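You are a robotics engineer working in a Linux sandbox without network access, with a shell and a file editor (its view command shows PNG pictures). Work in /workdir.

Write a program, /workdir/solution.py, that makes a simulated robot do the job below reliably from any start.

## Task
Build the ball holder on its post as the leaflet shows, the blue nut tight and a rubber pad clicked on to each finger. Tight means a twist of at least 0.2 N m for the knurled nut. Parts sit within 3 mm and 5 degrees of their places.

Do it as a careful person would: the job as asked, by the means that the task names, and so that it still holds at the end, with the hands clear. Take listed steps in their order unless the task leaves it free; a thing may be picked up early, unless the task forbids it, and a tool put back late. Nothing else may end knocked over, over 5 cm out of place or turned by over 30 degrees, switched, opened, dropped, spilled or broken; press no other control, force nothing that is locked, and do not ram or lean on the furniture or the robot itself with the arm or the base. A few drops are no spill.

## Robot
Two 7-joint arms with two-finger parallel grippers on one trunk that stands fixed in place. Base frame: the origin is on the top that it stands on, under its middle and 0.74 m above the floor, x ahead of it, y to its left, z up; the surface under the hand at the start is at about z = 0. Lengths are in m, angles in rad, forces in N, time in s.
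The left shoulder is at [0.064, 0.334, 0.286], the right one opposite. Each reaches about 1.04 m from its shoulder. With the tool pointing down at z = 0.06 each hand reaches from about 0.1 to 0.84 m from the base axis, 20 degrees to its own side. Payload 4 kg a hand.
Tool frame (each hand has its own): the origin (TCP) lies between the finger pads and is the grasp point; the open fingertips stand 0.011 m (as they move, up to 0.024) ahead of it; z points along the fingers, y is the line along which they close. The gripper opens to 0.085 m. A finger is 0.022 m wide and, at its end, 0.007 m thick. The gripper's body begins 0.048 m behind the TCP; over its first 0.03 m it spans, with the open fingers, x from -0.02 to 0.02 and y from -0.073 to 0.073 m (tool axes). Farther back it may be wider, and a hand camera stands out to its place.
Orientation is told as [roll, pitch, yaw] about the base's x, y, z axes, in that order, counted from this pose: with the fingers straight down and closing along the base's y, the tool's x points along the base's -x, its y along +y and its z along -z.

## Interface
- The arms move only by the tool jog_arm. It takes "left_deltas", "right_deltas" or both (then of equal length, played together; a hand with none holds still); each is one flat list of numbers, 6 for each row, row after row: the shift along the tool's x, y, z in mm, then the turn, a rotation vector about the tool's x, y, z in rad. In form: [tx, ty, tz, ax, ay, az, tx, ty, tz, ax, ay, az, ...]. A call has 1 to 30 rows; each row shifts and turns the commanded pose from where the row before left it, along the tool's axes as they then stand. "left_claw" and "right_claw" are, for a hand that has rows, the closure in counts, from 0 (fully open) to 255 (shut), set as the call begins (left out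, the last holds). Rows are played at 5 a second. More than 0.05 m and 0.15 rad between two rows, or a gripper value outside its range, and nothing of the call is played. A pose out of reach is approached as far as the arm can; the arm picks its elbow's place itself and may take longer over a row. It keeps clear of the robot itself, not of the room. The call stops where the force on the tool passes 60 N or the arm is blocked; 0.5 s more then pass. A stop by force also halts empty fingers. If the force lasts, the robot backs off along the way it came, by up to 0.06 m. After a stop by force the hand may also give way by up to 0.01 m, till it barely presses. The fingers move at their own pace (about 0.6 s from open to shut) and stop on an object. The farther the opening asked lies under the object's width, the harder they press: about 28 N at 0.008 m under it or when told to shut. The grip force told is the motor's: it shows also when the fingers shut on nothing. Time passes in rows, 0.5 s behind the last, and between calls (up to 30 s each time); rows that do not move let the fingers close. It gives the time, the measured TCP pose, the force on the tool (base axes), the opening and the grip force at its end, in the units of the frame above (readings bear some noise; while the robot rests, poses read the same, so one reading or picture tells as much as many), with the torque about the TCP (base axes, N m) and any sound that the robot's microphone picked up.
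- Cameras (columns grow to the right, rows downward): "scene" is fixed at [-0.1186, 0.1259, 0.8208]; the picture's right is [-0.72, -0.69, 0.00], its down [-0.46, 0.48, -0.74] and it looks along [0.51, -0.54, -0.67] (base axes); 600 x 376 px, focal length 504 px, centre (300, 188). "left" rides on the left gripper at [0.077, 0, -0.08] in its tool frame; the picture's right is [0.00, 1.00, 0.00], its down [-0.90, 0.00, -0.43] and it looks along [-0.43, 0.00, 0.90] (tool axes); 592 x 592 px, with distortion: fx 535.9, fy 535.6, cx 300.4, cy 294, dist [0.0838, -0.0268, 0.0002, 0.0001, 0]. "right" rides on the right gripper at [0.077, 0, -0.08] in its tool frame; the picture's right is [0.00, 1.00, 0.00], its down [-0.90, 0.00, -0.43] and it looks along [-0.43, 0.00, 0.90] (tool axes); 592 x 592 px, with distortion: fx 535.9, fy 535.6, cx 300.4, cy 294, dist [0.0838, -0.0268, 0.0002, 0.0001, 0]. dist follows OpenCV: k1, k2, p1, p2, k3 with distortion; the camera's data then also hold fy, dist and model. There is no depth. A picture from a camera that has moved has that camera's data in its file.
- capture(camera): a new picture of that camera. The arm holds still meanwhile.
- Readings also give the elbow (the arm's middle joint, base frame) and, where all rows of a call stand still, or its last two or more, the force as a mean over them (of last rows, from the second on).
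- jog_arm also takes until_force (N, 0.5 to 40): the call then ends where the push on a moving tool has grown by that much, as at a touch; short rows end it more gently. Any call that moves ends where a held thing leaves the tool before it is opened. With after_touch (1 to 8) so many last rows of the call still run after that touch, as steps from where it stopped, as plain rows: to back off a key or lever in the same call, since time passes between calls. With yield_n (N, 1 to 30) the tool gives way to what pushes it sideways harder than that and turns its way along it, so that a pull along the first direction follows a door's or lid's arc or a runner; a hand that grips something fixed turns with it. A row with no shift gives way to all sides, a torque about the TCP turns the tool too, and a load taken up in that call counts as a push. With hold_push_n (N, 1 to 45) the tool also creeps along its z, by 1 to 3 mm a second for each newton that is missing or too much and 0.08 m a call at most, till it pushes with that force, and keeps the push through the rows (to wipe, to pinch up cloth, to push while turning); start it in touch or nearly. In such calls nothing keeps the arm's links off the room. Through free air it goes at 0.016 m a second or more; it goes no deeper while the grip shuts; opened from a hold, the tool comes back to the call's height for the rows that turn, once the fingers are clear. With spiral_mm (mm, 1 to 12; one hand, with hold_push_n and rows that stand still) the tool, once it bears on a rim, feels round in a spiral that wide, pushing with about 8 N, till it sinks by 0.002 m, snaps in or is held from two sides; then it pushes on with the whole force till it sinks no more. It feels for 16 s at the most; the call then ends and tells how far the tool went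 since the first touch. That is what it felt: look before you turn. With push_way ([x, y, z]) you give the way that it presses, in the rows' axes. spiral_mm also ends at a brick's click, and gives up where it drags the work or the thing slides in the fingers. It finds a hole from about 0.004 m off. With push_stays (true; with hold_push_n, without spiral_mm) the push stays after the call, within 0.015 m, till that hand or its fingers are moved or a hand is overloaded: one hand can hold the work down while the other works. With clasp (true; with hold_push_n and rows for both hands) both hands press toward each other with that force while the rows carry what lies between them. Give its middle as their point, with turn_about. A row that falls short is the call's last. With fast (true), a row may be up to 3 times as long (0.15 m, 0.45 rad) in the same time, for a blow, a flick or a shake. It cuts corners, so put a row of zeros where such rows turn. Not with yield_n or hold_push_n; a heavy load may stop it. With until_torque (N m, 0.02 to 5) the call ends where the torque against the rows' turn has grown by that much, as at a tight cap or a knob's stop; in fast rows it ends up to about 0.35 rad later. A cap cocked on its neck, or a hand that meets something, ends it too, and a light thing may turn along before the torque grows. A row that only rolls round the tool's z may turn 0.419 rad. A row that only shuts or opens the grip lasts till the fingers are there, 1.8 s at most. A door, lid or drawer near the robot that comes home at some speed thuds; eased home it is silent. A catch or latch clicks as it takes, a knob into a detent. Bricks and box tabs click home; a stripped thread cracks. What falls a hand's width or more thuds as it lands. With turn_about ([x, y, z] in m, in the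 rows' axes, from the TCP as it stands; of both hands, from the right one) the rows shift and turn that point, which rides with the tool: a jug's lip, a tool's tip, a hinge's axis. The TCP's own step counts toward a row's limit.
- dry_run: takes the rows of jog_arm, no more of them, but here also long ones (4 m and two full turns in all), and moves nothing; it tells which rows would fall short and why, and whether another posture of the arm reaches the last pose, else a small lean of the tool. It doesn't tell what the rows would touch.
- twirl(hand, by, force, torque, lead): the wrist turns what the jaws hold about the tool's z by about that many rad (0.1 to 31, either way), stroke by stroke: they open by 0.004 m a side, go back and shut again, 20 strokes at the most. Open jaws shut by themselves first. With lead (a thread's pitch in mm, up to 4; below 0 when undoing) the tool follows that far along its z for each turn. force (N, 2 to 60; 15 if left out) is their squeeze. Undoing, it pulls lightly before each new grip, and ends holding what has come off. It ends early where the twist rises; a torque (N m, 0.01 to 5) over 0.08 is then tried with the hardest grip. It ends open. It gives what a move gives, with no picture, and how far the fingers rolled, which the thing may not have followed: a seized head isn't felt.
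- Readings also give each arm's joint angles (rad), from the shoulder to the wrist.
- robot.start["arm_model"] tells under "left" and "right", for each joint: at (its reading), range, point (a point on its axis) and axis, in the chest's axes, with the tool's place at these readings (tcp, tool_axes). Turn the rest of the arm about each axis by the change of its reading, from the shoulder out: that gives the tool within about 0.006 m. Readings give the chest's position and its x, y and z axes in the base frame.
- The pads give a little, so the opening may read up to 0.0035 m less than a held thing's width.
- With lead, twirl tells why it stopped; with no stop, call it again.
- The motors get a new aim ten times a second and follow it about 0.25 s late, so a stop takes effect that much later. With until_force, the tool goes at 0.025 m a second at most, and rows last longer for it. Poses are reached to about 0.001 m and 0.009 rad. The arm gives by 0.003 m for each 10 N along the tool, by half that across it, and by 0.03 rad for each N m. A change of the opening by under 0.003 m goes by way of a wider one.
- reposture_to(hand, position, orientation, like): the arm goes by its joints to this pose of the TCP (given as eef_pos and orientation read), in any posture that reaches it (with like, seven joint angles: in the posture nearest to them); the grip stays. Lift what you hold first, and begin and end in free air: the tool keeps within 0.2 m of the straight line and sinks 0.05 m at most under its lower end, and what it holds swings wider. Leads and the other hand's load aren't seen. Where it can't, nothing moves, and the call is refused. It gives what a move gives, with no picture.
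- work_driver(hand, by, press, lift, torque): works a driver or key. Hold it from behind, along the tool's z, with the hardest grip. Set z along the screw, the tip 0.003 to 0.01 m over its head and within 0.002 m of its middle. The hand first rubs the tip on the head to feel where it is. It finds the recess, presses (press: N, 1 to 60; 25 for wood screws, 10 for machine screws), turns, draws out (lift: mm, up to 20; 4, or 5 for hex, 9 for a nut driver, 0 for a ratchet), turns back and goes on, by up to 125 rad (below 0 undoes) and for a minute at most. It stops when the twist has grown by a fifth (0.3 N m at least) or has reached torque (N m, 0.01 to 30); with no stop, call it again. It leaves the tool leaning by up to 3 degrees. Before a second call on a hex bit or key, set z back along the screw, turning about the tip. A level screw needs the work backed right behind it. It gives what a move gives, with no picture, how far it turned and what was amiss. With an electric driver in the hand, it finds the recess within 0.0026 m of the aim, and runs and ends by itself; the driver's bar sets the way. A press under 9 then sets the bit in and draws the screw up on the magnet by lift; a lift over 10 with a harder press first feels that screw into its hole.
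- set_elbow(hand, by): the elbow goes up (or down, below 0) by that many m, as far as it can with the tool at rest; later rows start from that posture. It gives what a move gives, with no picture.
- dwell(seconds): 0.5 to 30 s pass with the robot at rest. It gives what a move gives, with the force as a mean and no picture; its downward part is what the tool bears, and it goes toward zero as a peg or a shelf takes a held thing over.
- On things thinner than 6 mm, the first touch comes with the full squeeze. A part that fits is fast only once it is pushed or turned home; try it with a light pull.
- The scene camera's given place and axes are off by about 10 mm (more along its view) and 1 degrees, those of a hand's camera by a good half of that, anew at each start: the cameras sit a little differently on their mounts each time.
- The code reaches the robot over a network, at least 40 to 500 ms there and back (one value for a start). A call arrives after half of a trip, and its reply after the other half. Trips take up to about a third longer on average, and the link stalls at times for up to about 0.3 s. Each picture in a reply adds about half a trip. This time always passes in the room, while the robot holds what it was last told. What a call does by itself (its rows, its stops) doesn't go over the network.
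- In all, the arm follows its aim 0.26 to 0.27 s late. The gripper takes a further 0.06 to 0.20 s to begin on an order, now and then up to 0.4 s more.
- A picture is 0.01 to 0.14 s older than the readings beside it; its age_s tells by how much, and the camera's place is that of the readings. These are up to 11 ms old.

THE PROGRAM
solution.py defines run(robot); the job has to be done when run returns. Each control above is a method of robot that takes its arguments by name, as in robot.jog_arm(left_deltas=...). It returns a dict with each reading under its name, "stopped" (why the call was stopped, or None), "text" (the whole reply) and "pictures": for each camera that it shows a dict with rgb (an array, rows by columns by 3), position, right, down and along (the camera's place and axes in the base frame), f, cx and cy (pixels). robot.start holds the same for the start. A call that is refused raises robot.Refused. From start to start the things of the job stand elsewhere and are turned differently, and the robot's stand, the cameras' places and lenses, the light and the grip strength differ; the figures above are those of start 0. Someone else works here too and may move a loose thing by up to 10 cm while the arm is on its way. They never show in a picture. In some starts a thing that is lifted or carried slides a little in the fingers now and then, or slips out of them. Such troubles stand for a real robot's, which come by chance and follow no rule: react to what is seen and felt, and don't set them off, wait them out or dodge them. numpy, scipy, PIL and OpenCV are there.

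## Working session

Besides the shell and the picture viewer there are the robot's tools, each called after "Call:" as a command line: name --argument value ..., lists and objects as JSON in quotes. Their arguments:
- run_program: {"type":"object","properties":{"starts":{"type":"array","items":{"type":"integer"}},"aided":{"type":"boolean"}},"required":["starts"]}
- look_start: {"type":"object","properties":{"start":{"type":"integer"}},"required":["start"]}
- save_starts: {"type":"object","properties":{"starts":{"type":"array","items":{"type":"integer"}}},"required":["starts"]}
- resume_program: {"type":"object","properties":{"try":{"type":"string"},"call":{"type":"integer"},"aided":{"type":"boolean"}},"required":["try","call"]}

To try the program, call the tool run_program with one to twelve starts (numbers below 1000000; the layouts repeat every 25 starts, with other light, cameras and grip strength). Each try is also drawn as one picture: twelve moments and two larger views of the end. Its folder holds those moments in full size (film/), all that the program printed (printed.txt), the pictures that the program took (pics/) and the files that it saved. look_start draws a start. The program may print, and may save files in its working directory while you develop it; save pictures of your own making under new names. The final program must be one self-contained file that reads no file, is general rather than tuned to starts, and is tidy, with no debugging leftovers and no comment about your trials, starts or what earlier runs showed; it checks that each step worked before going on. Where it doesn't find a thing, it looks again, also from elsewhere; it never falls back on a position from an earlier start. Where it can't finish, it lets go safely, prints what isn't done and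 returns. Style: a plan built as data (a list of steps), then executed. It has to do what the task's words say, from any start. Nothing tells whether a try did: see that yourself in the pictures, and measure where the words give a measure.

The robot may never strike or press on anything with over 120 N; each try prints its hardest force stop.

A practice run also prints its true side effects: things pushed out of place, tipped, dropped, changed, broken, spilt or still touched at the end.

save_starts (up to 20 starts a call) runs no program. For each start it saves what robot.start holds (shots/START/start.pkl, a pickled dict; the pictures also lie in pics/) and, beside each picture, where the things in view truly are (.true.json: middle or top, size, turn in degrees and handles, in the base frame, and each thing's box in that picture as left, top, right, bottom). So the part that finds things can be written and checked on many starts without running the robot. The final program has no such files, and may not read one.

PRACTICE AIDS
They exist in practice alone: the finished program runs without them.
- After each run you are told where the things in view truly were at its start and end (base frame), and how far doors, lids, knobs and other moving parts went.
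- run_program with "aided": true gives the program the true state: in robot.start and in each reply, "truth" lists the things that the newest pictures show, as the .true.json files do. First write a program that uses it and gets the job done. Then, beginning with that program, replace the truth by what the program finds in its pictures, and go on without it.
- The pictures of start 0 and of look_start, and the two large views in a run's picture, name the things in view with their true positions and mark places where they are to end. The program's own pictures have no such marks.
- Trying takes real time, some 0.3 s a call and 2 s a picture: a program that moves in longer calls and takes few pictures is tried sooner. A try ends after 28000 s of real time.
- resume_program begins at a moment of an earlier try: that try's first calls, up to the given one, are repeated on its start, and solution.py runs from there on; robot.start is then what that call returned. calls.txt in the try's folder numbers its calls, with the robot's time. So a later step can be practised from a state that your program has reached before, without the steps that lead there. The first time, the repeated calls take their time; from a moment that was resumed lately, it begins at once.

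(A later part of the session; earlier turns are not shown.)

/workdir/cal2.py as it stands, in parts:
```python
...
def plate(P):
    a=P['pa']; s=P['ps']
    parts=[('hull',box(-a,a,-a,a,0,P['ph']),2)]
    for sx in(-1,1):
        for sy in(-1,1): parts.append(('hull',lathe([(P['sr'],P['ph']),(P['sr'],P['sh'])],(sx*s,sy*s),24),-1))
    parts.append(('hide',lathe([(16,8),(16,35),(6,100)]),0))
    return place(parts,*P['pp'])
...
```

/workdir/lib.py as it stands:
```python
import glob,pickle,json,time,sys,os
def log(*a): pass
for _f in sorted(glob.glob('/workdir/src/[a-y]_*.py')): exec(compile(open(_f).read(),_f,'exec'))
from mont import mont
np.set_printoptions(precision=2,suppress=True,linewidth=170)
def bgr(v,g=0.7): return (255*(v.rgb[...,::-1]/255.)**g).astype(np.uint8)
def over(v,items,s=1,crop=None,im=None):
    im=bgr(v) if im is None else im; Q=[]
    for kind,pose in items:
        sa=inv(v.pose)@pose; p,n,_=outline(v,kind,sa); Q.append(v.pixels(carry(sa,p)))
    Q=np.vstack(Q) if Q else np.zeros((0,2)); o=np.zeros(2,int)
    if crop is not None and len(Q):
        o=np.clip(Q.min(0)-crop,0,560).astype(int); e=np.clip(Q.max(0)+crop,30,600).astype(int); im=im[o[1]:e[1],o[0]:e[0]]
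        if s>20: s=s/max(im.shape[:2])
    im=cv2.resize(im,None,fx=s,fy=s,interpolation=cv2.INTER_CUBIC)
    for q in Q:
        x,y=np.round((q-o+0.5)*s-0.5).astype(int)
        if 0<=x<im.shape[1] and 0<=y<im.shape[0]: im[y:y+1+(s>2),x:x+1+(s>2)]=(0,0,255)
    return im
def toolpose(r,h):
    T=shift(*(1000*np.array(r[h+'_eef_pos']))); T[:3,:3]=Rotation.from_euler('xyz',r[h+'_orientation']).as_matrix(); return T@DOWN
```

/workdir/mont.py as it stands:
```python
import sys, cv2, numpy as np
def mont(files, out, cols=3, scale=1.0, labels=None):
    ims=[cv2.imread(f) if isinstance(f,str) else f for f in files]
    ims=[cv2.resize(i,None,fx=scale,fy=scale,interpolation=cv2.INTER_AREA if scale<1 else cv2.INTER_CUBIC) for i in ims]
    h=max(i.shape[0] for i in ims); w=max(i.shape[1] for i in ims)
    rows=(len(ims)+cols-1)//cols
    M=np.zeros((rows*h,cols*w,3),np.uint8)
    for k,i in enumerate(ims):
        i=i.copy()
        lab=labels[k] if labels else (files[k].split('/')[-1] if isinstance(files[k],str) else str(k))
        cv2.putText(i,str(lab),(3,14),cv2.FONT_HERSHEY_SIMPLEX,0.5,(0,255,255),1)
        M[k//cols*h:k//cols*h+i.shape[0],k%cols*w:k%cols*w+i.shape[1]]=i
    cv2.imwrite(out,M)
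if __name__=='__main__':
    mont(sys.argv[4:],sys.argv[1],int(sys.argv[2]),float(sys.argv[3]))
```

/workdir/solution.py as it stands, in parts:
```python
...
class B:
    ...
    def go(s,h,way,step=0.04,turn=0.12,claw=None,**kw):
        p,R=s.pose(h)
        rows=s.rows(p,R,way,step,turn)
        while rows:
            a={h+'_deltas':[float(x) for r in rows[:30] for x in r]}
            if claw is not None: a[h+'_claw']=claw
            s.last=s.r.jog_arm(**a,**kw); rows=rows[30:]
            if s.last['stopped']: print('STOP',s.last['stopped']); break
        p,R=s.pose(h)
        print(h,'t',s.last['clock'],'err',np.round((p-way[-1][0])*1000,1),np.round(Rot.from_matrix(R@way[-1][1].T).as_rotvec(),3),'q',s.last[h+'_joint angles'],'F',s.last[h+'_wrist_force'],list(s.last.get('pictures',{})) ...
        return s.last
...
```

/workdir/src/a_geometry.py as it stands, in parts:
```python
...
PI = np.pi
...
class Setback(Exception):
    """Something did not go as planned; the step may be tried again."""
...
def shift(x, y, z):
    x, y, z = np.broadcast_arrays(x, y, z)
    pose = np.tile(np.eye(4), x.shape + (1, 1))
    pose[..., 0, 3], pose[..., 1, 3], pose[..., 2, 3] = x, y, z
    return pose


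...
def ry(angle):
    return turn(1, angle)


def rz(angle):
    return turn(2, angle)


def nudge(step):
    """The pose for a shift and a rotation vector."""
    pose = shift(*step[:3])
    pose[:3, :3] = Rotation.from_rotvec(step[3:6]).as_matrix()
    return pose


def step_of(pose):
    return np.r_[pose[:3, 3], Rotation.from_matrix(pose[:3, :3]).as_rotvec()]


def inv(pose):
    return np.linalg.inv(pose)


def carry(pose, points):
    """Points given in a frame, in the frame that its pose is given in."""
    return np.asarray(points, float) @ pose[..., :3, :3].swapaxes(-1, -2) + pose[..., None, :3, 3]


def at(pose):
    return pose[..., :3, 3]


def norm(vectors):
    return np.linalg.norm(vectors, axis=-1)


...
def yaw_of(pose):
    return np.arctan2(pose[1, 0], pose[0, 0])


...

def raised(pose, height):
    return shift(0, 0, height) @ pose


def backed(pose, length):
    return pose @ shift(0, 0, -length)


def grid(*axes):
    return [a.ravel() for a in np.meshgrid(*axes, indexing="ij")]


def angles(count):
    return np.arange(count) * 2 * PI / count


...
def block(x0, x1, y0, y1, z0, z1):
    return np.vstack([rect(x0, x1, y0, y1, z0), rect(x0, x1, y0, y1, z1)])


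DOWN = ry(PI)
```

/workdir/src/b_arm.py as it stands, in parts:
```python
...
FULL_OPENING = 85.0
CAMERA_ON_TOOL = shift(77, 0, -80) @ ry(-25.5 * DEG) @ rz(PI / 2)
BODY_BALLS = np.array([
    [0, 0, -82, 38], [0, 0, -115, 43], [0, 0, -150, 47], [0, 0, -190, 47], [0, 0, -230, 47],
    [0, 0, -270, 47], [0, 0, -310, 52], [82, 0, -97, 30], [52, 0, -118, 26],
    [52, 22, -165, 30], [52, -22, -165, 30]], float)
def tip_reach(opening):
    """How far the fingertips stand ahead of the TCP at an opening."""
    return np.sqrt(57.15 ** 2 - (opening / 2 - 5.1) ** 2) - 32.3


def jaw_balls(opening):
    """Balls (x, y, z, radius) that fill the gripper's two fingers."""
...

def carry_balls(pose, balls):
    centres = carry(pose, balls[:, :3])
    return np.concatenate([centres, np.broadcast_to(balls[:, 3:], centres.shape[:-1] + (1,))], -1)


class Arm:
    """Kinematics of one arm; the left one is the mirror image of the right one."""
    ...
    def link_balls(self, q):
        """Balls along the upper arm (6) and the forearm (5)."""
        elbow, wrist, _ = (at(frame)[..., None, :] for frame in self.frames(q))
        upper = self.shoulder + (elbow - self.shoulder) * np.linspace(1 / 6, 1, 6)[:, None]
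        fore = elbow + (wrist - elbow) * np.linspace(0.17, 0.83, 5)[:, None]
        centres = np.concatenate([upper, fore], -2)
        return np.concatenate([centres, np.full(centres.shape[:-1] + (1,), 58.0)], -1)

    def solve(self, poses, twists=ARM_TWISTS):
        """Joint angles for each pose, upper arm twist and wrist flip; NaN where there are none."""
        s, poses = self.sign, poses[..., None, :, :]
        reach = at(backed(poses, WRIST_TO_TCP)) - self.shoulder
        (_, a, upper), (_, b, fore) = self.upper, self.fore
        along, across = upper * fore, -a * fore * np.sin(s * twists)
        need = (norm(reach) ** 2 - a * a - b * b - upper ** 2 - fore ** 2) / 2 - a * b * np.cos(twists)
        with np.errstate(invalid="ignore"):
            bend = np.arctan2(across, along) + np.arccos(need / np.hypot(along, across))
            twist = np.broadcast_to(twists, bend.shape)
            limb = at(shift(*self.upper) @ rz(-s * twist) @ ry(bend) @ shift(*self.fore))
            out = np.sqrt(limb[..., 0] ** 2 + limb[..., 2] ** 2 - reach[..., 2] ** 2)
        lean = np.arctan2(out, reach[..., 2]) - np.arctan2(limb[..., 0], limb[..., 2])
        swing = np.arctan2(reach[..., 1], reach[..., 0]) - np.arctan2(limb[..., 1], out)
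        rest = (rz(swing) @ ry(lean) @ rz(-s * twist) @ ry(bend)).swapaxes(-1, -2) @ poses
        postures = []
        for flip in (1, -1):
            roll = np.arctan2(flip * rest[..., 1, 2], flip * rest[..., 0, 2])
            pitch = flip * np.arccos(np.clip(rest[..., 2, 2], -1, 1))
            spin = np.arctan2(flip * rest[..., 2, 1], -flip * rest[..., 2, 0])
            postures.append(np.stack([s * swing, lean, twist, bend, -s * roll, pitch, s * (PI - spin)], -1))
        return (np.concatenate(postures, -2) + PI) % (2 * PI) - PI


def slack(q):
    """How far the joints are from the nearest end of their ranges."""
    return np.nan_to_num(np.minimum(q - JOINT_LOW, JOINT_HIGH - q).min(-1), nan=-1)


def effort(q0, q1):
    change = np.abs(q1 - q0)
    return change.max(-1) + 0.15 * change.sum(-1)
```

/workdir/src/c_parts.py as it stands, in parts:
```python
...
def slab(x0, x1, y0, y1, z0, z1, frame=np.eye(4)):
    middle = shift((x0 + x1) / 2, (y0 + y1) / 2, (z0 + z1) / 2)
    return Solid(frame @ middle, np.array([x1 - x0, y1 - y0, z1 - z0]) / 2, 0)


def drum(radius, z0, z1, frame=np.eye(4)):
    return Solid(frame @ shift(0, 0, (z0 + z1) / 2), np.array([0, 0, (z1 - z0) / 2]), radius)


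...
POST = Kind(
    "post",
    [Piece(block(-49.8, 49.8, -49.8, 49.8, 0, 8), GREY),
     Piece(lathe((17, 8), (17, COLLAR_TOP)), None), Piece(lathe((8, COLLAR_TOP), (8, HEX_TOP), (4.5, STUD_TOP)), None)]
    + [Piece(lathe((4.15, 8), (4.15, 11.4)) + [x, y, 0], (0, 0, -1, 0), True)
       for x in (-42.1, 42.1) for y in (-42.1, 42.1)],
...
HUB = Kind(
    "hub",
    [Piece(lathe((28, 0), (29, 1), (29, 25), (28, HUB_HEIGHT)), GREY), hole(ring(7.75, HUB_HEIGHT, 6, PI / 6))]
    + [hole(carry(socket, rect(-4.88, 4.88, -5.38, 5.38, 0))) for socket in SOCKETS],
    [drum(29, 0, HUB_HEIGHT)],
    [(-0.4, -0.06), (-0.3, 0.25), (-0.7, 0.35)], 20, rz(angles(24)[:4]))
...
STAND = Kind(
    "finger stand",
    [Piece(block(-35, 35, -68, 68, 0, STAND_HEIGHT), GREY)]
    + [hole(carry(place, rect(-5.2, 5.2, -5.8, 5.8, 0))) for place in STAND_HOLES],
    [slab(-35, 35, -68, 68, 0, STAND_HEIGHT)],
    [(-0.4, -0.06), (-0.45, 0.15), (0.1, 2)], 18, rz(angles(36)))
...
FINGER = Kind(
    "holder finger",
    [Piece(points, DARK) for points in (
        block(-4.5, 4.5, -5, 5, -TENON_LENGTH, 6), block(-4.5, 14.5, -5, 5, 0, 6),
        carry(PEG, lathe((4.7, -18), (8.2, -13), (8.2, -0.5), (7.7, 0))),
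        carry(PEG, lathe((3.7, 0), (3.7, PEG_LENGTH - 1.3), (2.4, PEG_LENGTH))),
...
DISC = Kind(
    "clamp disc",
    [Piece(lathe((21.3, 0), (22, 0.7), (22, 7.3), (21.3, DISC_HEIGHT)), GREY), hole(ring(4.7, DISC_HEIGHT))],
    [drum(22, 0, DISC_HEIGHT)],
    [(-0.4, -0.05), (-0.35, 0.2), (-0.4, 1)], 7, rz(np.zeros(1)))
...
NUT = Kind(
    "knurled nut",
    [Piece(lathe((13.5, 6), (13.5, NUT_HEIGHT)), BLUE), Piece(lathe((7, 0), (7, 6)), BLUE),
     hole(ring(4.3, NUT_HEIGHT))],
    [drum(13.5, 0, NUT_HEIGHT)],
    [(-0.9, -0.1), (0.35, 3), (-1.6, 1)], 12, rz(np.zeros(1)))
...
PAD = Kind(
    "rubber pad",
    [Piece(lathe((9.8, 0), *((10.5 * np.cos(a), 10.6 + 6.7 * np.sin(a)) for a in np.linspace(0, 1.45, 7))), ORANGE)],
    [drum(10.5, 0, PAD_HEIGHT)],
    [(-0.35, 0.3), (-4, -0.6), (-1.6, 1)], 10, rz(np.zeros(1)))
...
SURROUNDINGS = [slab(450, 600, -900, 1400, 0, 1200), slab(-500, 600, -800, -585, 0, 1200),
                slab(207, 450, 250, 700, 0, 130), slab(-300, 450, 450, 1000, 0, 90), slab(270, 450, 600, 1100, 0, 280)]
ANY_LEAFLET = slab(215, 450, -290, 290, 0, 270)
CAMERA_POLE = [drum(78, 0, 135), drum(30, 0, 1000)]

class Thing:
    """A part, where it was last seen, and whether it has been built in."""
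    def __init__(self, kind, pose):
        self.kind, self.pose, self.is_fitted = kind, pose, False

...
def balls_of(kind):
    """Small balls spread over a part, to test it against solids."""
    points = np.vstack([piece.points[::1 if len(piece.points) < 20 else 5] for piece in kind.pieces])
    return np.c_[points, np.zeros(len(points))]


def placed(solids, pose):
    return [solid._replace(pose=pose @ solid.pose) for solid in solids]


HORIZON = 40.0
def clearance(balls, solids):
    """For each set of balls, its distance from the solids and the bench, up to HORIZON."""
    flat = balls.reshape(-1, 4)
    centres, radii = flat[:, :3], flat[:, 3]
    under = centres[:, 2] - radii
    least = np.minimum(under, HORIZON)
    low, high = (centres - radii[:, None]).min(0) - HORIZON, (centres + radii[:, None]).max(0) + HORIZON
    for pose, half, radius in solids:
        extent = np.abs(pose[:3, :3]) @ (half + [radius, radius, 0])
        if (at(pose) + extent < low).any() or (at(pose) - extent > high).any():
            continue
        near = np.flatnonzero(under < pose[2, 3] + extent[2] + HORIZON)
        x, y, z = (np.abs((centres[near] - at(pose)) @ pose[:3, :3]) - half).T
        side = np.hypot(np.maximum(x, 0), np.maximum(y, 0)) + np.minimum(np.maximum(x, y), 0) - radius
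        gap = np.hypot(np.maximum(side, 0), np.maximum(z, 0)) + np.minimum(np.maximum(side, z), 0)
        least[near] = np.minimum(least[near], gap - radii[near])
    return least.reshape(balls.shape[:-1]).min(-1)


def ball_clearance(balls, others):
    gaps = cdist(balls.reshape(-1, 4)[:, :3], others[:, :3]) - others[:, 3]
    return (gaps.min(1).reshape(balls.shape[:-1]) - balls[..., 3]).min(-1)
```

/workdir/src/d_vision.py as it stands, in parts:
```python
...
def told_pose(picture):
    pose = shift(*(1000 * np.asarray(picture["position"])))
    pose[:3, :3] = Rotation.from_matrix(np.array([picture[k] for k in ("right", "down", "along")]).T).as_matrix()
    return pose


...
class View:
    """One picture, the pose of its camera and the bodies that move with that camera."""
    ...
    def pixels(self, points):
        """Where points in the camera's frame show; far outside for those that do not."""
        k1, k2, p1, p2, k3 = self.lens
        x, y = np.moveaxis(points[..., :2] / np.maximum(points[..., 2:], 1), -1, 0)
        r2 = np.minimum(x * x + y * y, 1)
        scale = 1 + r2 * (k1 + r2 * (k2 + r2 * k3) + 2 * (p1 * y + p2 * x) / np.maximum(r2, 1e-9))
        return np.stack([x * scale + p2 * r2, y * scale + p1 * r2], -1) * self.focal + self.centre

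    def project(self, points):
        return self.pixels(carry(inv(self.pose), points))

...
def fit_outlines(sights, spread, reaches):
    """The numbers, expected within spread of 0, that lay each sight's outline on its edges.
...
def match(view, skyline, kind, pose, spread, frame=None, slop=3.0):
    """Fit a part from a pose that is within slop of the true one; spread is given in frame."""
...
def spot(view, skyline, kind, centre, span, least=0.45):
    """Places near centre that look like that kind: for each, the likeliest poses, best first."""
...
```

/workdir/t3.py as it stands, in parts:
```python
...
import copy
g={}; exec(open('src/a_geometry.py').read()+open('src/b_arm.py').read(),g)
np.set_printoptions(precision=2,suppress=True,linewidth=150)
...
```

```bash
cd /workdir && python - <<'E'
p='src/c_parts.py'; s=open(p).read()
s=s.replace("its distance from the solids and the bench, up to HORIZON","its distance from the solids, up to HORIZON").replace("least = np.minimum(under, HORIZON)","least = np.full(len(flat), HORIZON)")
s=s.replace("CAMERA_POLE = [drum(78, 0, 135), drum(30, 0, 1000)]","""BENCH_TOP = slab(-2000, 2000, -2000, 2000, -100, 0)
CAMERA_POLE = [drum(78, 0, 135), drum(30, 0, 1000)]
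ARM_COLUMN = [drum(50, 0, 200), drum(68, 200, 350)]""")
open(p,'w').write(s)
E
cat > src/e_hand.py <<'E'


# ---------------------------------------------------------------- moving a hand

JOINT_LEVERS = np.array([700, 700, 500, 600, 300, 330, 110])
TRAVEL_MARGIN = 12.0
STILL = [np.zeros(6)]

# A way to one of several goals: its number, and the posture from which the tool goes straight to it.
Way = namedtuple("Way", "cost hand number posture")


class Dropped(Setback):
    """The part has left the fingers."""


class Hand:
    """One arm with its gripper and camera."""

    def __init__(self, cell, side):
        self.cell, self.side, self.arm = cell, side, Arm(side)
        self.column = placed(ARM_COLUMN, shift(*self.arm.shoulder[:2], 0))
        self.mount = inv(self.tool) @ told_pose(cell.readings["pictures"][side])
        self.rest = self.posture
        self.mat = None
        self.load, self.hold, self.held_width = None, None, 0.0

    def read(self, name):
        return np.array(self.cell.readings[f"{self.side}_{name}"], float)

    @property
    def tool(self):
        pose = shift(*(1000 * self.read("eef_pos")))
        pose[:3, :3] = Rotation.from_euler("xyz", self.read("orientation")).as_matrix()
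        return pose @ DOWN

    @property
    def posture(self):
        return self.read("joint angles")

    @property
    def opening(self):
        return 1000 * float(self.read("width"))

    @property
    def other(self):
        return next(hand for hand in self.cell.hands if hand is not self)

    def order(self, control, **arguments):
        """Call a control and return why it stopped, if it did."""
        self.cell.readings = getattr(self.cell.robot, control)(**arguments)
        if self.load:
            self.load.pose = self.tool @ self.hold
            if self.opening < self.held_width - 4:
                self.load.is_lost, self.load = True, None
                raise Dropped("the part left the fingers")
        return self.cell.readings["stopped"]

    def jog(self, rows, opening=None, **guards):
        if opening is not None:
            guards[f"{self.side}_claw"] = int(round(255 * (1 - min(opening / FULL_OPENING, 1))))
        return self.order("jog_arm", **{f"{self.side}_deltas": np.ravel(rows).tolist()}, **guards)

    def rows_to(self, goal, stride):
        """Rows that take the tool straight to the goal."""
        pose = self.tool
        way, spin = at(goal) - at(pose), step_of(inv(pose) @ goal)[3:]
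        count = min(int(max(norm(way) / stride, norm(spin) / 0.1)) + 1, 26)
        rows = []
        for _ in range(count):
            rows.append(np.r_[way @ pose[:3, :3], spin] / count)
            pose = pose @ nudge(rows[-1])
        return rows

    def glide(self, goal, opening=None, stride=25, **guards):
        """Go straight to the goal through free air and come to rest."""
        if self.jog(self.rows_to(goal, stride) + STILL, opening, **guards):
            raise Setback(f"the hand met something: {self.cell.readings['stopped']}")

    def look(self):
        picture = self.cell.robot.capture(camera=self.side)["pictures"][self.side]
        view = View(picture, self.tool @ self.mount, carry(self.tool, jaw_blocks(self.opening)), self.mat)
        record(self, view)  # dev
        return view

    def balls(self, opening, load=None, hold=None):
        """Balls in the tool's frame that fill the gripper and its load."""
        carried = [carry_balls(hold, balls_of(load.kind))] if load else []
        return np.vstack([BODY_BALLS, jaw_balls(opening)] + carried)

    def other_arm(self):
        other = self.other
        posture = other.rest if self.cell.active is other else other.posture
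        return np.vstack([other.arm.link_balls(posture), carry_balls(other.arm.tool(posture), other.balls(85))])

    def tool_room(self, tools, balls, ignore):
        balls = carry_balls(tools, balls)
        solids = self.cell.solids(ignore) + self.column + self.other.column
        return np.minimum(clearance(balls, solids), ball_clearance(balls, self.other_arm()))

    def link_room(self, postures):
        links, body = self.arm.link_balls(postures), carry_balls(self.arm.tool(postures), BODY_BALLS)
        folded = norm(links[..., :4, None, :3] - body[..., None, :, :3]) - links[..., :4, None, 3] - body[..., None, :, 3]
        around = clearance(links, self.cell.solids([self.load, self.other.load]) + self.other.column + [BENCH_TOP])
        return np.minimum.reduce([folded.min((-1, -2)), around, ball_clearance(links, self.other_arm())]) - 8

    def room(self, postures):
        """The clearance of the whole arm, as it now holds its fingers and its load."""
        tools, balls = self.arm.tool(postures), self.balls(self.opening, self.load, self.hold)
        return np.minimum.reduce([self.tool_room(tools, balls, [self.load]), self.link_room(postures),
                                  clearance(carry_balls(tools, balls), [BENCH_TOP])])

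    def ways(self, entries, goals, costs, balls, ignore=(), start=None, need=0.5):
        """The ways to the goals, each by a straight move from its entry, cheapest first."""
        first, last = self.arm.solve(entries), self.arm.solve(goals)
        spare = np.minimum(slack(first), slack(last))
        start = self.posture if start is None else start
        cost = (costs[:, None] + effort(start, first) + 0.4 * np.abs(first[..., 2])
                + 5 * np.maximum(0.35 - spare, 0) + 3 * np.maximum(0.3 - np.abs(last[..., 5]), 0))
        cost[(spare < 0.1) | ~(np.abs(last - first).max(-1) < 0.9)] = np.inf
        open_to = np.flatnonzero(np.isfinite(cost).any(1))
        if not len(open_to):
            return
        tools = entries[open_to] + (goals - entries)[open_to] * np.linspace(0, 1, 5)[:, None, None, None]
        room = self.tool_room(tools, balls, ignore).min(0)
        room[clearance(carry_balls(tools[-1], balls[balls[:, 3] > 0]), [BENCH_TOP]) < 0.3] = -1
        cost[open_to] += np.where(room < need, np.inf, 0.2 * np.maximum(need + 10 - room, 0))[:, None]
        order = np.argsort(cost, None)[:np.isfinite(cost).sum()]
        for batch in np.array_split(order, len(order) // 30 + 1) if len(order) else ():
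            numbers, branches = np.unravel_index(batch, cost.shape)
            free = self.link_room(np.array([first[numbers, branches], last[numbers, branches]])).min(0) > 5
            for number, branch in zip(numbers[free], branches[free]):
                yield Way(cost[number, branch], self, number, first[number, branch])

    def ways_to(self, poses, costs):
        """The ways to poses in free air."""
        balls = self.balls(self.opening, self.load, self.hold)
        return self.ways(poses, poses, costs, balls, [self.load], need=TRAVEL_MARGIN + 3)

    def detours(self, start, goal):
        """Free postures above and around the direct way."""
        between = np.linspace(start, goal, 5)
        lifted = shift(*grid([0, -90], [0], [40, 110, 220]))[:, None] @ self.arm.tool(between)
        x, y, yaw = grid([230, 380], self.arm.shoulder[1] + self.arm.sign * np.array([0, 250]), angles(4))
        found = []
        for poses, near in ((lifted, between[:, None]), (shift(x, y, 340) @ rz(yaw) @ DOWN, between[2])):
            options = self.arm.solve(poses)
            cost = np.where(slack(options) > 0.08, effort(near, options), np.inf)
            best = np.take_along_axis(options, cost.argmin(-1)[..., None, None], -2)[..., 0, :]
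            found.append(best[np.isfinite(cost.min(-1))])
        found = np.vstack(found)
        return found[self.room(found) > TRAVEL_MARGIN]

    def route(self, goal, refusals):
        """The postures of the cheapest free way to the goal."""
        start = self.posture
        nodes = np.vstack([start, goal, self.detours(start, goal)])
        margins = np.minimum(self.room(nodes) - 1.5, TRAVEL_MARGIN)
        to_goal = effort(nodes, goal)
        queue, done = [(0.0, 0.0, (0,))], set()
        while queue:
            _, cost, path = heapq.heappop(queue)
            node = path[-1]
            if node in done or (path[-2:] == (0, 1) and refusals):
                continue
            if len(path) > 1:
                a, b = nodes[path[-2]], nodes[node]
                room = self.room(np.linspace(a, b, int(np.abs(b - a) @ JOINT_LEVERS / 18) + 2))
                if room.min() < margins[list(path[-2:])].min():
                    continue
            if node == 1:
                return nodes[list(path[1:])]
            done.add(node)
            for other, more in enumerate(effort(nodes[node], nodes) + 0.25):
                heapq.heappush(queue, (cost + more + to_goal[other], cost + more, path + (other,)))
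        raise Setback("no free way for the arm")

    def swing(self, start, goal):
        """Go by the joints, in legs over which the tool stays near a straight line."""
        path = at(self.arm.tool(np.linspace(start, goal, 11)))
        bow = norm(path - np.linspace(path[0], path[-1], 11)).max()
        if bow > 130 or path[:, 2].min() < path[[0, -1], 2].min() - 35:
            self.swing(start, (start + goal) / 2)
            self.swing((start + goal) / 2, goal)
            return
        pose = self.arm.tool(goal)
        if self.order("reposture_to", hand=self.side, position=(at(pose) / 1000).tolist(), like=goal.tolist(),
                      orientation=Rotation.from_matrix((pose @ DOWN)[:3, :3]).as_euler("xyz").tolist()):
            raise Setback(f"the arm met something: {self.cell.readings['stopped']}")

    def travel(self, goal):
        """Go to a posture by a free way, after the other arm has made room."""
        if self.cell.active is not self:
            self.other.travel(self.other.rest)
            self.cell.active = self
        for refusals in range(2):
            try:
                for posture in self.route(goal, refusals) if np.abs(goal - self.posture).max() > 0.01 else ():
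                    self.swing(self.posture, posture)
                return
            except self.cell.robot.Refused as refusal:
                log("refused", refusal)
        raise Setback("the arm refused its way")


def cheapest(ways_by_hand):
    """The cheapest of the hands' ways; changing hands costs extra."""
    firsts = [way for way in (next(iter(ways), None) for ways in ways_by_hand) if way]
    if not firsts:
        raise Setback("no way to reach it")
    return min(firsts, key=lambda way: way.cost + 3 * (way.hand is not way.hand.cell.active))
E
python - <<'E'
p='/workdir/src/b_arm.py'; s=open(p).read()
s=s.replace('''def carry_balls(pose, balls):''','''def jaw_blocks(opening):
    """Blocks that cover what the fingers hide from the hand's camera."""
    y, tip = opening / 2, tip_reach(opening)
    blocks = np.array([block(-11.3, 11.3, y - 0.5, y + 7.5, tip - 45, tip + 0.5),
                       block(-14, 14, y + 1, y + 22, tip - 60, tip - 20)])
    return np.vstack([blocks, blocks * [1, -1, 1]])


def carry_balls(pose, balls):''')
s=s.replace("CAMERA_ON_TOOL = shift(77, 0, -80) @ ry(-25.5 * DEG) @ rz(PI / 2)\n","")
open(p,'w').write(s)
p='/workdir/src/c_parts.py'; s=open(p).read()
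s=s.replace("self.kind, self.pose, self.is_fitted = kind, pose, False","self.kind, self.pose = kind, pose\n        self.is_fitted = self.is_lost = False")
open(p,'w').write(s)
E
cat > src/f_cell.py <<'E'


# ---------------------------------------------------------------- finding things

WANTED = {STAND.name: 2, HUB.name: 1, FINGER.name: 6, DISC.name: 1, NUT.name: 1, PAD.name: 6}


class Cell:
    """The robot and all that is known about its bench."""

    def __init__(self, robot):
        self.robot, self.readings = robot, robot.start
        self.hands = [Hand(self, "right"), Hand(self, "left")]
        self.active = self.hands[1]
        self.workers = []
        self.post = None
        self.leaflet = None
        self.things = []

    def all(self, kind, **state):
        return [t for t in self.things if t.kind is kind and all(getattr(t, k) == v for k, v in state.items())]

    def others(self, *but):
        return [t for t in self.things if t not in but and not t.is_lost]

    def solids(self, ignore=()):
        around = placed(SURROUNDINGS + ([] if self.leaflet else [ANY_LEAFLET]), shift(*at(self.post.pose)))
        things = self.others(*ignore) + ([self.leaflet] if self.leaflet else [])
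        return CAMERA_POLE + around + [solid for thing in things for solid in thing.solids]


def viewpoints(hand, target, distance, leans=(0, 0.3, 0.6), yaws=angles(12)):
    """Tool poses from which the hand's camera looks at the target, and how far each leans."""
    lean, side, yaw = grid(leans, angles(6), yaws)
    once = (lean > 0) | (side == 0)
    lean, side, yaw = lean[once], side[once], yaw[once]
    cameras = shift(*target) @ rz(side) @ ry(lean) @ rz(yaw - side) @ backed(DOWN, distance)
    return cameras @ inv(hand.mount), lean


def look_at(hands, target, distance, **directions):
    """Bring the camera of one of the hands to look at the target; return that hand and its view."""
    options = [(hand, *viewpoints(hand, target, distance, **directions)) for hand in hands]
    way = cheapest(hand.ways_to(poses, 6 * lean) for hand, poses, lean in options)
    way.hand.travel(way.posture)
    way.hand.jog(STILL, None if way.hand.load else FULL_OPENING)
    return way.hand, way.hand.look()


def best_match(view, skyline, kind, guesses, spread, slop=4.0):
    found = max((match(view, skyline, kind, guess, spread, slop=slop) for guess in guesses), key=lambda m: m.support)
    return match(view, skyline, kind, found.pose, spread, slop=1.5)


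def posts_in(view, centre, span):
    skyline = view.skyline()
    found = [best_match(view, skyline, POST, guesses[:2], FLAT) for guesses in spot(view, skyline, POST, centre, span, 0.3)]
    return sorted((m for m in found if m.support > 0.45 and norm(at(m.pose)) > 140), key=lambda m: -m.support)


def find_post(cell):
    """Find the post roughly, and give each arm a place to rest."""
    picture = cell.robot.capture(camera="scene")["pictures"]["scene"]
    found = posts_in(View(picture, told_pose(picture)), (300, -200), 550)
    for hand in cell.hands:
        found = found or posts_in(hand.look(), at(hand.tool), 450)
    if not found:
        for hand in cell.hands:
            hand.glide(shift(-40, -50 * hand.arm.sign, 30) @ hand.tool, until_force=10)
        raise Setback("the post is not in view")
    cell.post = Thing(POST, found[0].pose)
    cell.post.is_fitted = True
    cell.things = [cell.post]
    for hand in cell.hands[::-1]:
        side = cell.post.pose[1, 3] - 430 * hand.arm.sign
        side = min(side, -330) if hand.side == "right" else max(side, 330)
        x, y, yaw = grid([200, 280, 360], side + np.array([-40, 0, 40]), angles(8))
        hand.rest = cheapest([hand.ways_to(shift(x, y, 400) @ rz(yaw) @ DOWN, np.abs(y - side) / 100)]).posture
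        if hand is cell.active:
            hand.travel(hand.rest)
    log("post", at(cell.post.pose), found[0].support)


def calibrate(cell, hand):
    """Find where the hand's camera truly sits, and the post with it, from several views of the plate."""
    views, tools, sights = [], [], []
    tour = [(330, 0, 0.0), (210, 0.5, 0.9), (200, 0.0, 1.8), (260, 0.5, 2.7), (190, 0.4, 3.6)]
    yaws = angles(12)
    for distance, lean, turned in tour:
        if views:
            yaws = yaw_of(views[0].pose @ inv(DOWN)) + np.sign(hand.arm.sign * spin) * turned + np.array([-0.2, 0, 0.2])
        _, view = look_at([hand], at(cell.post.pose), distance, leans=(lean, lean + 0.25), yaws=yaws)
        spin = hand.posture[6] if not views else spin
        found = posts_in(view, at(cell.post.pose), 130)
        if found:
            views.append(view)
            tools.append(hand.tool)
            sights.append(match(view, view.skyline(), POST, found[0].pose, FREE))
            cell.post.pose = found[0].pose if len(views) == 1 and not cell.workers else cell.post.pose
        log("calib", hand.side, distance, hand.posture, found and (at(found[0].pose), found[0].support, sights[-1].support))
    if len(views) < 4:
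        raise Setback("the plate was not seen often enough")

    def plate_from(tool, numbers):
        return inv(tool @ hand.mount @ nudge(numbers[:6])) @ shift(*numbers[6:8], 0) @ cell.post.pose @ rz(numbers[8])

    def misses(numbers):
        corners = POST.pieces[0].points
        return np.ravel([view.pixels(carry(plate_from(tool, numbers), corners)) - view.project(carry(m.pose, corners))
                         for view, tool, m in zip(views, tools, sights)])

    rough = least_squares(misses, np.zeros(9), loss="soft_l1", x_scale="jac").x
    fine, support, _ = fit_outlines(
        [(view, view.skyline(), POST, lambda n, tool=tool: plate_from(tool, rough + n)) for view, tool in zip(views, tools)],
        (3, 3, 3, 0.01, 0.01, 0.01, 3, 3, 0.02), (5, 4, 3, 2.5, 2.5))
    numbers = rough + fine
    log("calibrated", hand.side, numbers * [1, 1, 1, 1e3, 1e3, 1e3, 1, 1, 1e3], fine[:3], support)
    if support < 0.6:
        raise Setback("the views of the plate do not agree")
    hand.mount = hand.mount @ nudge(numbers[:6])
    hand.mat = np.median([view.mat for view in views], 0)
    cell.post.pose = shift(*numbers[6:8], 0) @ cell.post.pose @ rz(numbers[8])
    log("post", at(cell.post.pose), yaw_of(cell.post.pose) / DEG)
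    cell.workers.append(hand)


def calibrate_cameras(cell):
    """Calibrate each hand that can work at the post."""
    for hand in cell.hands:
        above = raised(cell.post.pose, 150) @ rz(angles(4)) @ DOWN
        if hand not in cell.workers and (slack(hand.arm.solve(above)) > 0.15).any():
            calibrate(cell, hand)


def survey(cell):
    x0, y0 = at(cell.post.pose)[:2]
    for x, y in ((-130, 280), (130, 280), (130, 0), (-130, 0), (-130, -280), (130, -280)):
        hand, view = look_at(cell.workers, (max(x0 + x, 160), y0 + y, 0), 450)
        log("survey", hand.side, at(view.pose), hand.posture)
E
cat > src/z_plan.py <<'E'


def run(robot):
    cv2.setNumThreads(1)
    cell = Cell(robot)
    for step in (find_post, calibrate_cameras, survey):
        step(cell)
E
cat > dev.py <<'E'


# ---- dev only
import os, time, pickle, traceback
np.set_printoptions(precision=2, suppress=True, linewidth=200)
DEV = dict(calls=0, clock=0, views=[], last=None, t0=time.time())
def _fmt(a):
    if isinstance(a, (float, np.floating)): return '%.2f' % a
    if isinstance(a, (tuple, list)): return '(' + ', '.join(map(_fmt, a)) + ')'
    return str(a)
def log(*a):
    with open('log.txt', 'a') as f: f.write('[%d %.0f] ' % (DEV['calls'], DEV['clock']) + ' '.join(map(_fmt, a)) + '\n')
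def record(hand, view):
    r = DEV['last']; p = {k: v for k, v in r['pictures'][hand.side].items() if k != 'rgb'}
    with open('views.pkl', 'ab') as f:
        pickle.dump(dict(call=DEV['calls'], side=hand.side, pic=p, tool=hand.tool, mount=hand.mount, opening=hand.opening, mat=hand.mat,
                         truth=r.get('truth'), hold=hand.hold if hand.load else None, load=hand.load.kind.name if hand.load else None,
                         things=[(t.kind.name, t.pose, t.is_lost) for t in hand.cell.things]), f)
class Proxy:
    def __init__(s, r): s._r = r; s.start = r.start; s.Refused = r.Refused
    def __getattr__(s, name):
        f = getattr(s._r, name)
        def call(**k):
            DEV['calls'] += 1
            r = f(**k); DEV['last'] = r; DEV['clock'] = r.get('clock', DEV['clock'])
            with open('trace.txt', 'a') as o:
                h = k.get('hand') or k.get('camera') or ('left' if 'left_deltas' in k else 'right')
                kk = {a: (np.reshape(b, (-1, 6)).sum(0).round(2).tolist() + [len(b) // 6] if a.endswith('deltas') else np.round(b, 3).tolist() if isinstance(b, list) else b) for a, b in k.items() if a not in ('like', 'hand')}
                o.write('[%d %.1f] %s %s' % (DEV['calls'], DEV['clock'], name, kk))
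                if h + '_eef_pos' in r:
                    o.write(' -> %s w%.1f F%s M%s' % (np.array(r[h + '_eef_pos']) * 1000, r[h + '_width'] * 1000, r.get(h + '_mean force', r[h + '_wrist_force']), r[h + '_moment']))
                    if 'like' in k: o.write(' dq%.2f' % np.abs(np.array(k['like']) - r[h + '_joint angles']).max())
                    o.write(' ' + ' | '.join(l for l in r['text'].split('\n') if l and not l.startswith(('left_', 'right_', 'chest', 'clock', 'truth')))[:400])
                o.write('\n')
            return r
        return call
_run = run
def run(robot):
    c0 = time.process_time()
    try: _run(Proxy(robot))
    except Exception:
        log(traceback.format_exc()); print(traceback.format_exc()[-600:])
    print('t', DEV['clock'], 'cpu %.0f' % (time.process_time() - c0), 'calls', DEV['calls'])
E
cat > build.py <<'E'
"""build.py dev [extra.py] | final"""
import glob,sys,re
s=''.join(open(f).read() for f in sorted(glob.glob('/workdir/src/*.py')))
if sys.argv[1]=='dev':
    for f in sys.argv[2:]: s+='\n\n'+open(f).read()
    s+=open('/workdir/dev.py').read()
else:
    s=''.join(l for l in s.splitlines(True) if not(l.strip().startswith('log(') or l.rstrip().endswith('# dev')))
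compile(s,'solution.py','exec'); open('/workdir/solution.py','w').write(s); print(len(s.splitlines()),'lines')
E
cat > fake.py <<'E'
from lib import *
def record(*a): pass
class Fake:
    """kinematic stand-in without pictures"""
    class Refused(Exception): pass
    def __init__(s,n):
        s.start=pickle.load(open(f'shots/{n}/start.pkl','rb')); s.r=dict(s.start); s.t=0; s.n=0
    def capture(s,camera): return s.start
    def reposture_to(s,hand,position,orientation,like):
        s.t+=0.6+np.abs(np.array(like)-s.r[hand+'_joint angles']).max()/0.33; s.n+=1
        s.r=dict(s.r); s.r.update({hand+'_eef_pos':position,hand+'_orientation':orientation,hand+'_joint angles':like,'stopped':None}); return s.r
    def jog_arm(s,**k): s.r['stopped']=None; return s.r
E
cat > t2.py <<'E'
from fake import *
import lib
lib.record=lambda *a:None
for n in range(25):
    t=time.time(); r=Fake(n); cell=Cell(r); find_post(cell)
    out=[]
    for hand in cell.hands:
        above = raised(cell.post.pose, 150) @ rz(angles(4)) @ DOWN
        if (slack(hand.arm.solve(above)) > 0.15).any():
            cell.workers.append(hand); yaws=angles(12); v0=None
            for distance, lean, turned in [(330, 0, 0.0), (210, 0.5, 0.9), (200, 0.0, 1.8), (260, 0.5, 2.7), (190, 0.4, 3.6)]:
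                if v0: yaws = yaw_of(v0.pose @ inv(DOWN)) + np.sign(hand.arm.sign * spin) * turned + np.array([-0.2, 0, 0.2])
                _,v=look_at([hand], at(cell.post.pose), distance, leans=(lean, lean + 0.25), yaws=yaws)
                if not v0: v0=v; spin=hand.posture[6]
                out.append(round(hand.posture[6],1))
    t1=r.t; survey(cell)
    print(n,len(cell.workers),'sim %.0f %.0f'%(t1,r.t),r.n,'cpu %.1f'%(time.time()-t),np.array(out))
E
python t2.py
```

```text
0 1 sim 29 45 15 cpu 1.2 [-2.6 -2.6 -2.6 -2.2 -0.2]
1 2 sim 54 80 30 cpu 2.2 [2.  2.2 2.8 2.8 2.7 2.1 1.9 2.8 2.6 2.8]
2 2 sim 48 73 25 cpu 1.5 [2.3 2.5 2.9 2.9 0.5 2.1 1.9 2.8 2.6 2.8]
3 2 sim 54 79 29 cpu 1.6 [2.4 2.6 2.8 2.7 2.8 2.1 1.9 2.8 2.6 2.8]
4 2 sim 50 67 24 cpu 1.4 [1.8 1.9 2.8 2.6 2.8 1.4 1.5 2.7 2.6 2.9]
5 2 sim 54 77 27 cpu 1.5 [2.3 2.5 2.9 2.2 2.9 2.1 1.9 2.7 2.6 2.8]
6 2 sim 64 85 31 cpu 2.1 [-2.7 -2.6 -2.6 -2.5 -2.8  2.   2.   2.8  2.6  2.5]
7 2 sim 62 83 30 cpu 1.7 [-2.6 -2.6 -2.7 -2.6 -2.9  2.   2.   2.7  2.7  2.4]
8 1 sim 26 55 19 cpu 1.2 [-2.6 -2.5 -2.8 -2.9 -2.8]
9 1 sim 27 54 18 cpu 1.0 [-2.6 -2.5 -2.8 -2.4 -2.8]Traceback (most recent call last):
  File "/workdir/t2.py", line 5, in <module>
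    t=time.time(); r=Fake(n); cell=Cell(r); find_post(cell)
                                            ~~~~~~~~~^^^^^^
  File "/workdir/src/f_cell.py", line 78, in find_post
    hand.rest = cheapest([hand.ways_to(shift(x, y, 400) @ rz(yaw) @ DOWN, np.abs(y - side) / 100)]).posture
                ~~~~~~~~^^^^^^^^^^^^^^^^^^^^^^^^^^^^^^^^^^^^^^^^^^^^^^^^^^^^^^^^^^^^^^^^^^^^^^^^^^^
  File "/workdir/src/e_hand.py", line 210, in cheapest
    raise Setback("no way to reach it")
lib.Setback: no way to reach it
```

```bash
cd /workdir && sed -i 's/+ np.sign(hand.arm.sign \* spin) \* turned/- np.sign(hand.arm.sign * spin) * turned/' src/f_cell.py t2.py && sed -i 's/side + np.array(\[-40, 0, 40\]), angles(8))/side + hand.arm.sign * np.array([-40, 0, 60, 250]), angles(8))/; s|np.abs(y - side) / 100)|np.abs(y - side) / 40)|' src/f_cell.py && python t2.py
```

```text
0 1 sim 22 39 13 cpu 1.1 [-2.6 -2.7 -1.9 -1.3 -0.3]
1 2 sim 44 64 24 cpu 1.3 [2.  2.5 1.5 0.8 0.5 2.1 2.5 2.4 2.  0.9]
2 2 sim 43 63 22 cpu 1.4 [2.3 1.4 2.1 1.2 0.9 2.1 2.5 2.4 2.  0.9]
3 2 sim 50 70 25 cpu 1.5 [2.4 2.7 2.1 1.3 0.8 2.1 2.5 0.9 1.1 0.9]
4 2 sim 50 72 22 cpu 1.5 [ 1.8  0.8  0.2 -0.6 -1.4  1.4  0.7  0.9  1.   0.4]
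5 2 sim 45 70 22 cpu 1.6 [ 2.3  1.4  1.2  0.2 -1.   2.1  2.5  2.3  2.   0.8]
6 2 sim 54 86 30 cpu 2.1 [-2.7 -2.1 -1.8 -1.2 -0.3  2.   2.7  1.5  1.2  0.7]
7 2 sim 56 76 27 cpu 2.2 [-2.6 -2.2 -1.8 -0.9 -0.2  2.   0.9  1.4  1.1  0.7]
8 1 sim 25 42 14 cpu 0.7 [-2.6 -2.7 -2.2 -2.  -1. ]
9 1 sim 24 39 12 cpu 0.6 [-2.6 -2.7 -1.7  0.2  1. ]
10 1 sim 19 35 13 cpu 0.6 [-2.5 -2.6 -1.7 -0.9 -0.4]
11 2 sim 54 76 24 cpu 1.5 [2.4 2.7 2.2 2.  0.9 2.2 2.7 2.2 2.  0.9]
12 2 sim 46 64 21 cpu 1.2 [ 2.5  1.7  2.   1.2  0.9 -2.7 -2.  -2.2 -1.   0.1]
13 2 sim 46 69 24 cpu 1.5 [2.5 1.7 2.1 1.6 1.5 1.8 1.9 1.4 1.1 0.9]
14 1 sim 22 37 12 cpu 1.0 [-2.6 -2.7 -1.8  0.1  1. ]
15 2 sim 43 66 23 cpu 1.5 [2.  2.5 1.4 0.9 0.5 1.8 1.9 1.4 1.1 0.9]Traceback (most recent call last):
  File "/workdir/t2.py", line 13, in <module>
    _,v=look_at([hand], at(cell.post.pose), distance, leans=(lean, lean + 0.25), yaws=yaws)
        ~~~~~~~^^^^^^^^^^^^^^^^^^^^^^^^^^^^^^^^^^^^^^^^^^^^^^^^^^^^^^^^^^^^^^^^^^^^^^^^^^^^
  File "/workdir/src/f_cell.py", line 44, in look_at
    way = cheapest(hand.ways_to(poses, 6 * lean) for hand, poses, lean in options)
  File "/workdir/src/e_hand.py", line 210, in cheapest
    raise Setback("no way to reach it")
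lib.Setback: no way to reach it
```

```bash
cd /workdir && python - <<'E'
p='src/f_cell.py'; s=open(p).read()
a=s.index("def viewpoints"); b=s.index("def best_match")
s=s[:a]+'''def look_at(hands, target, distance, lean=0.0, yaw=None):
    """Look at the target with one of the hands, as near to that lean and yaw as can be."""
    leans, sides, yaws = grid([0, 0.25, 0.5, 0.75], angles(6), angles(12))
    leans, sides, yaws = (a[(leans > 0) | (sides == 0)] for a in (leans, sides, yaws))
    cameras = shift(*target) @ rz(sides) @ ry(leans) @ rz(yaws - sides) @ backed(DOWN, distance)
    costs = 6 * np.abs(leans - lean) + (0 if yaw is None else 3 * np.abs(wrapped(yaws - yaw)))
    way = cheapest(hand.ways_to(cameras @ inv(hand.mount), costs) for hand in hands)
    way.hand.travel(way.posture)
    way.hand.jog(STILL, None if way.hand.load else FULL_OPENING)
    return way.hand, way.hand.look()


'''+s[b:]
a=s.index("    tour = ["); b=s.index("        found = posts_in(view, at(cell.post.pose), 130)")
s=s[:a]+'''    yaw = None
    for distance, lean in ((330, 0), (210, 0.5), (200, 0), (270, 0.5), (190, 0.25)):
        _, view = look_at([hand], at(cell.post.pose), distance, lean, yaw)
        if yaw is None:
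            yaw, turning = yaw_of(view.pose @ DOWN), -np.sign(hand.posture[6]) * hand.arm.sign
        yaw += 0.9 * turning
'''+s[b:]
open(p,'w').write(s)
p='src/a_geometry.py'; s=open(p).read()
s=s.replace('''def raised(''','''def wrapped(angle):
    return (angle + PI) % (2 * PI) - PI


def raised(''')
open(p,'w').write(s)
p='src/b_arm.py'; s=open(p).read()
s=s.replace("return (np.concatenate(postures, -2) + PI) % (2 * PI) - PI","return wrapped(np.concatenate(postures, -2))")
open(p,'w').write(s)
E
cat > t2.py <<'E'
from fake import *
import lib
lib.record=lambda *a:None
for n in range(25):
    t=time.time(); r=Fake(n); cell=Cell(r); find_post(cell)
    out=[]
    for hand in cell.hands:
        above = raised(cell.post.pose, 150) @ rz(angles(4)) @ DOWN
        if (slack(hand.arm.solve(above)) > 0.15).any():
            cell.workers.append(hand); yaw=None
            for distance, lean in ((330, 0), (210, 0.5), (200, 0), (270, 0.5), (190, 0.25)):
                _, view = look_at([hand], at(cell.post.pose), distance, lean, yaw)
                if yaw is None:
                    yaw, turning = yaw_of(view.pose @ DOWN), -np.sign(hand.posture[6]) * hand.arm.sign
                yaw += 0.9 * turning
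                out.append(round(yaw_of(view.pose @ DOWN),1))
    t1=r.t; survey(cell)
    print(n,len(cell.workers),'sim %.0f %.0f'%(t1,r.t),r.n,'cpu %.1f'%(time.time()-t),np.array(out))
E
python t2.py; python build.py dev
```

```text
0 1 sim 24 41 14 cpu 1.0 [-1.  -0.1 -0.   1.5  2.6]
1 2 sim 53 73 26 cpu 2.8 [-2.1 -3.1 -3.1  1.6  0.5 -1.  -0.1 -0.   1.5  2.6]
2 2 sim 49 69 25 cpu 2.5 [-1.6 -2.6 -3.1  2.1  1.1 -1.  -0.1  0.   1.6  2.6]
3 2 sim 53 72 24 cpu 2.2 [-2.1 -3.1 -3.1  1.6  0.5 -1.  -0.1 -0.   1.6  2.6]
4 2 sim 50 66 20 cpu 2.0 [-2.1 -3.1  2.6  1.5  0.5 -0.5  0.5  1.1  2.1  3.1]
5 2 sim 52 75 26 cpu 2.1 [-1.6 -2.6 -3.1  2.1  1.  -1.  -0.1 -0.   1.6  2.6]
6 2 sim 52 72 24 cpu 3.1 [ 0.   1.   1.   2.6 -2.6 -1.  -0.1  0.5  1.6  2.6]
7 2 sim 54 79 28 cpu 3.7 [ 0.   1.   1.   2.6 -2.6 -1.  -0.5  0.5  1.6  2.6]
8 1 sim 25 40 14 cpu 1.3 [-1.  -0.1 -0.   1.5  2.6]
9 1 sim 25 40 14 cpu 1.3 [-1.  -0.1 -0.   1.5  2.6]
10 1 sim 19 35 13 cpu 1.3 [-1.  -0.1 -0.5  1.6  2.6]
11 2 sim 53 75 25 cpu 2.1 [-2.1 -3.1 -3.1  1.6  0.5 -1.  -0.1  0.   1.6  2.6]
12 2 sim 50 66 22 cpu 1.9 [-1.6 -2.6  3.1  2.1  1.   3.1  2.1  1.6  0.5 -0.5]
13 2 sim 50 72 24 cpu 2.2 [-1.6 -2.6 -3.1  2.1  1.  -1.  -0.1  0.5  1.6  2.6]
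14 1 sim 24 38 14 cpu 1.2 [-1.  -0.1 -0.   1.5  2.6]
15 2 sim 46 68 22 cpu 2.0 [-2.1 -3.1  2.6  1.5  0.5 -1.  -0.1  0.5  1.6  2.6]
16 2 sim 53 72 23 cpu 2.9 [-2.1  3.1  2.6  1.6  0.5 -1.  -0.5  0.5  1.6  2.6]
17 2 sim 57 73 24 cpu 2.5 [-1.6 -2.6  3.1  2.1  1.  -3.1  2.1  1.6  0.5 -0.5]
18 2 sim 49 66 20 cpu 2.6 [-1.6 -2.6  3.1  2.   1.1 -1.  -0.5  0.5  1.6  2.6]
19 1 sim 23 38 14 cpu 1.5 [-1.  -0.1 -0.5  1.6  2.6]
20 2 sim 51 75 23 cpu 2.8 [-1.6 -2.6  3.1  2.   1.1 -1.  -0.1  0.5  1.6  2.6]
21 2 sim 57 79 23 cpu 2.4 [-2.1  3.1  2.6  1.6  0.5 -1.   0.1  0.5  1.6  2.6]
22 2 sim 54 75 26 cpu 2.0 [-1.6 -2.6  3.1  2.1  1.1 -1.  -0.1  0.5  1.6  2.6]
23 2 sim 51 71 24 cpu 2.2 [-2.1 -3.1  3.1  1.6  0.5 -1.  -0.1  0.5  1.6  2.6]
24 1 sim 24 39 14 cpu 0.9 [-1.  -0.1  0.   1.5  2.6]
1011 lines
```

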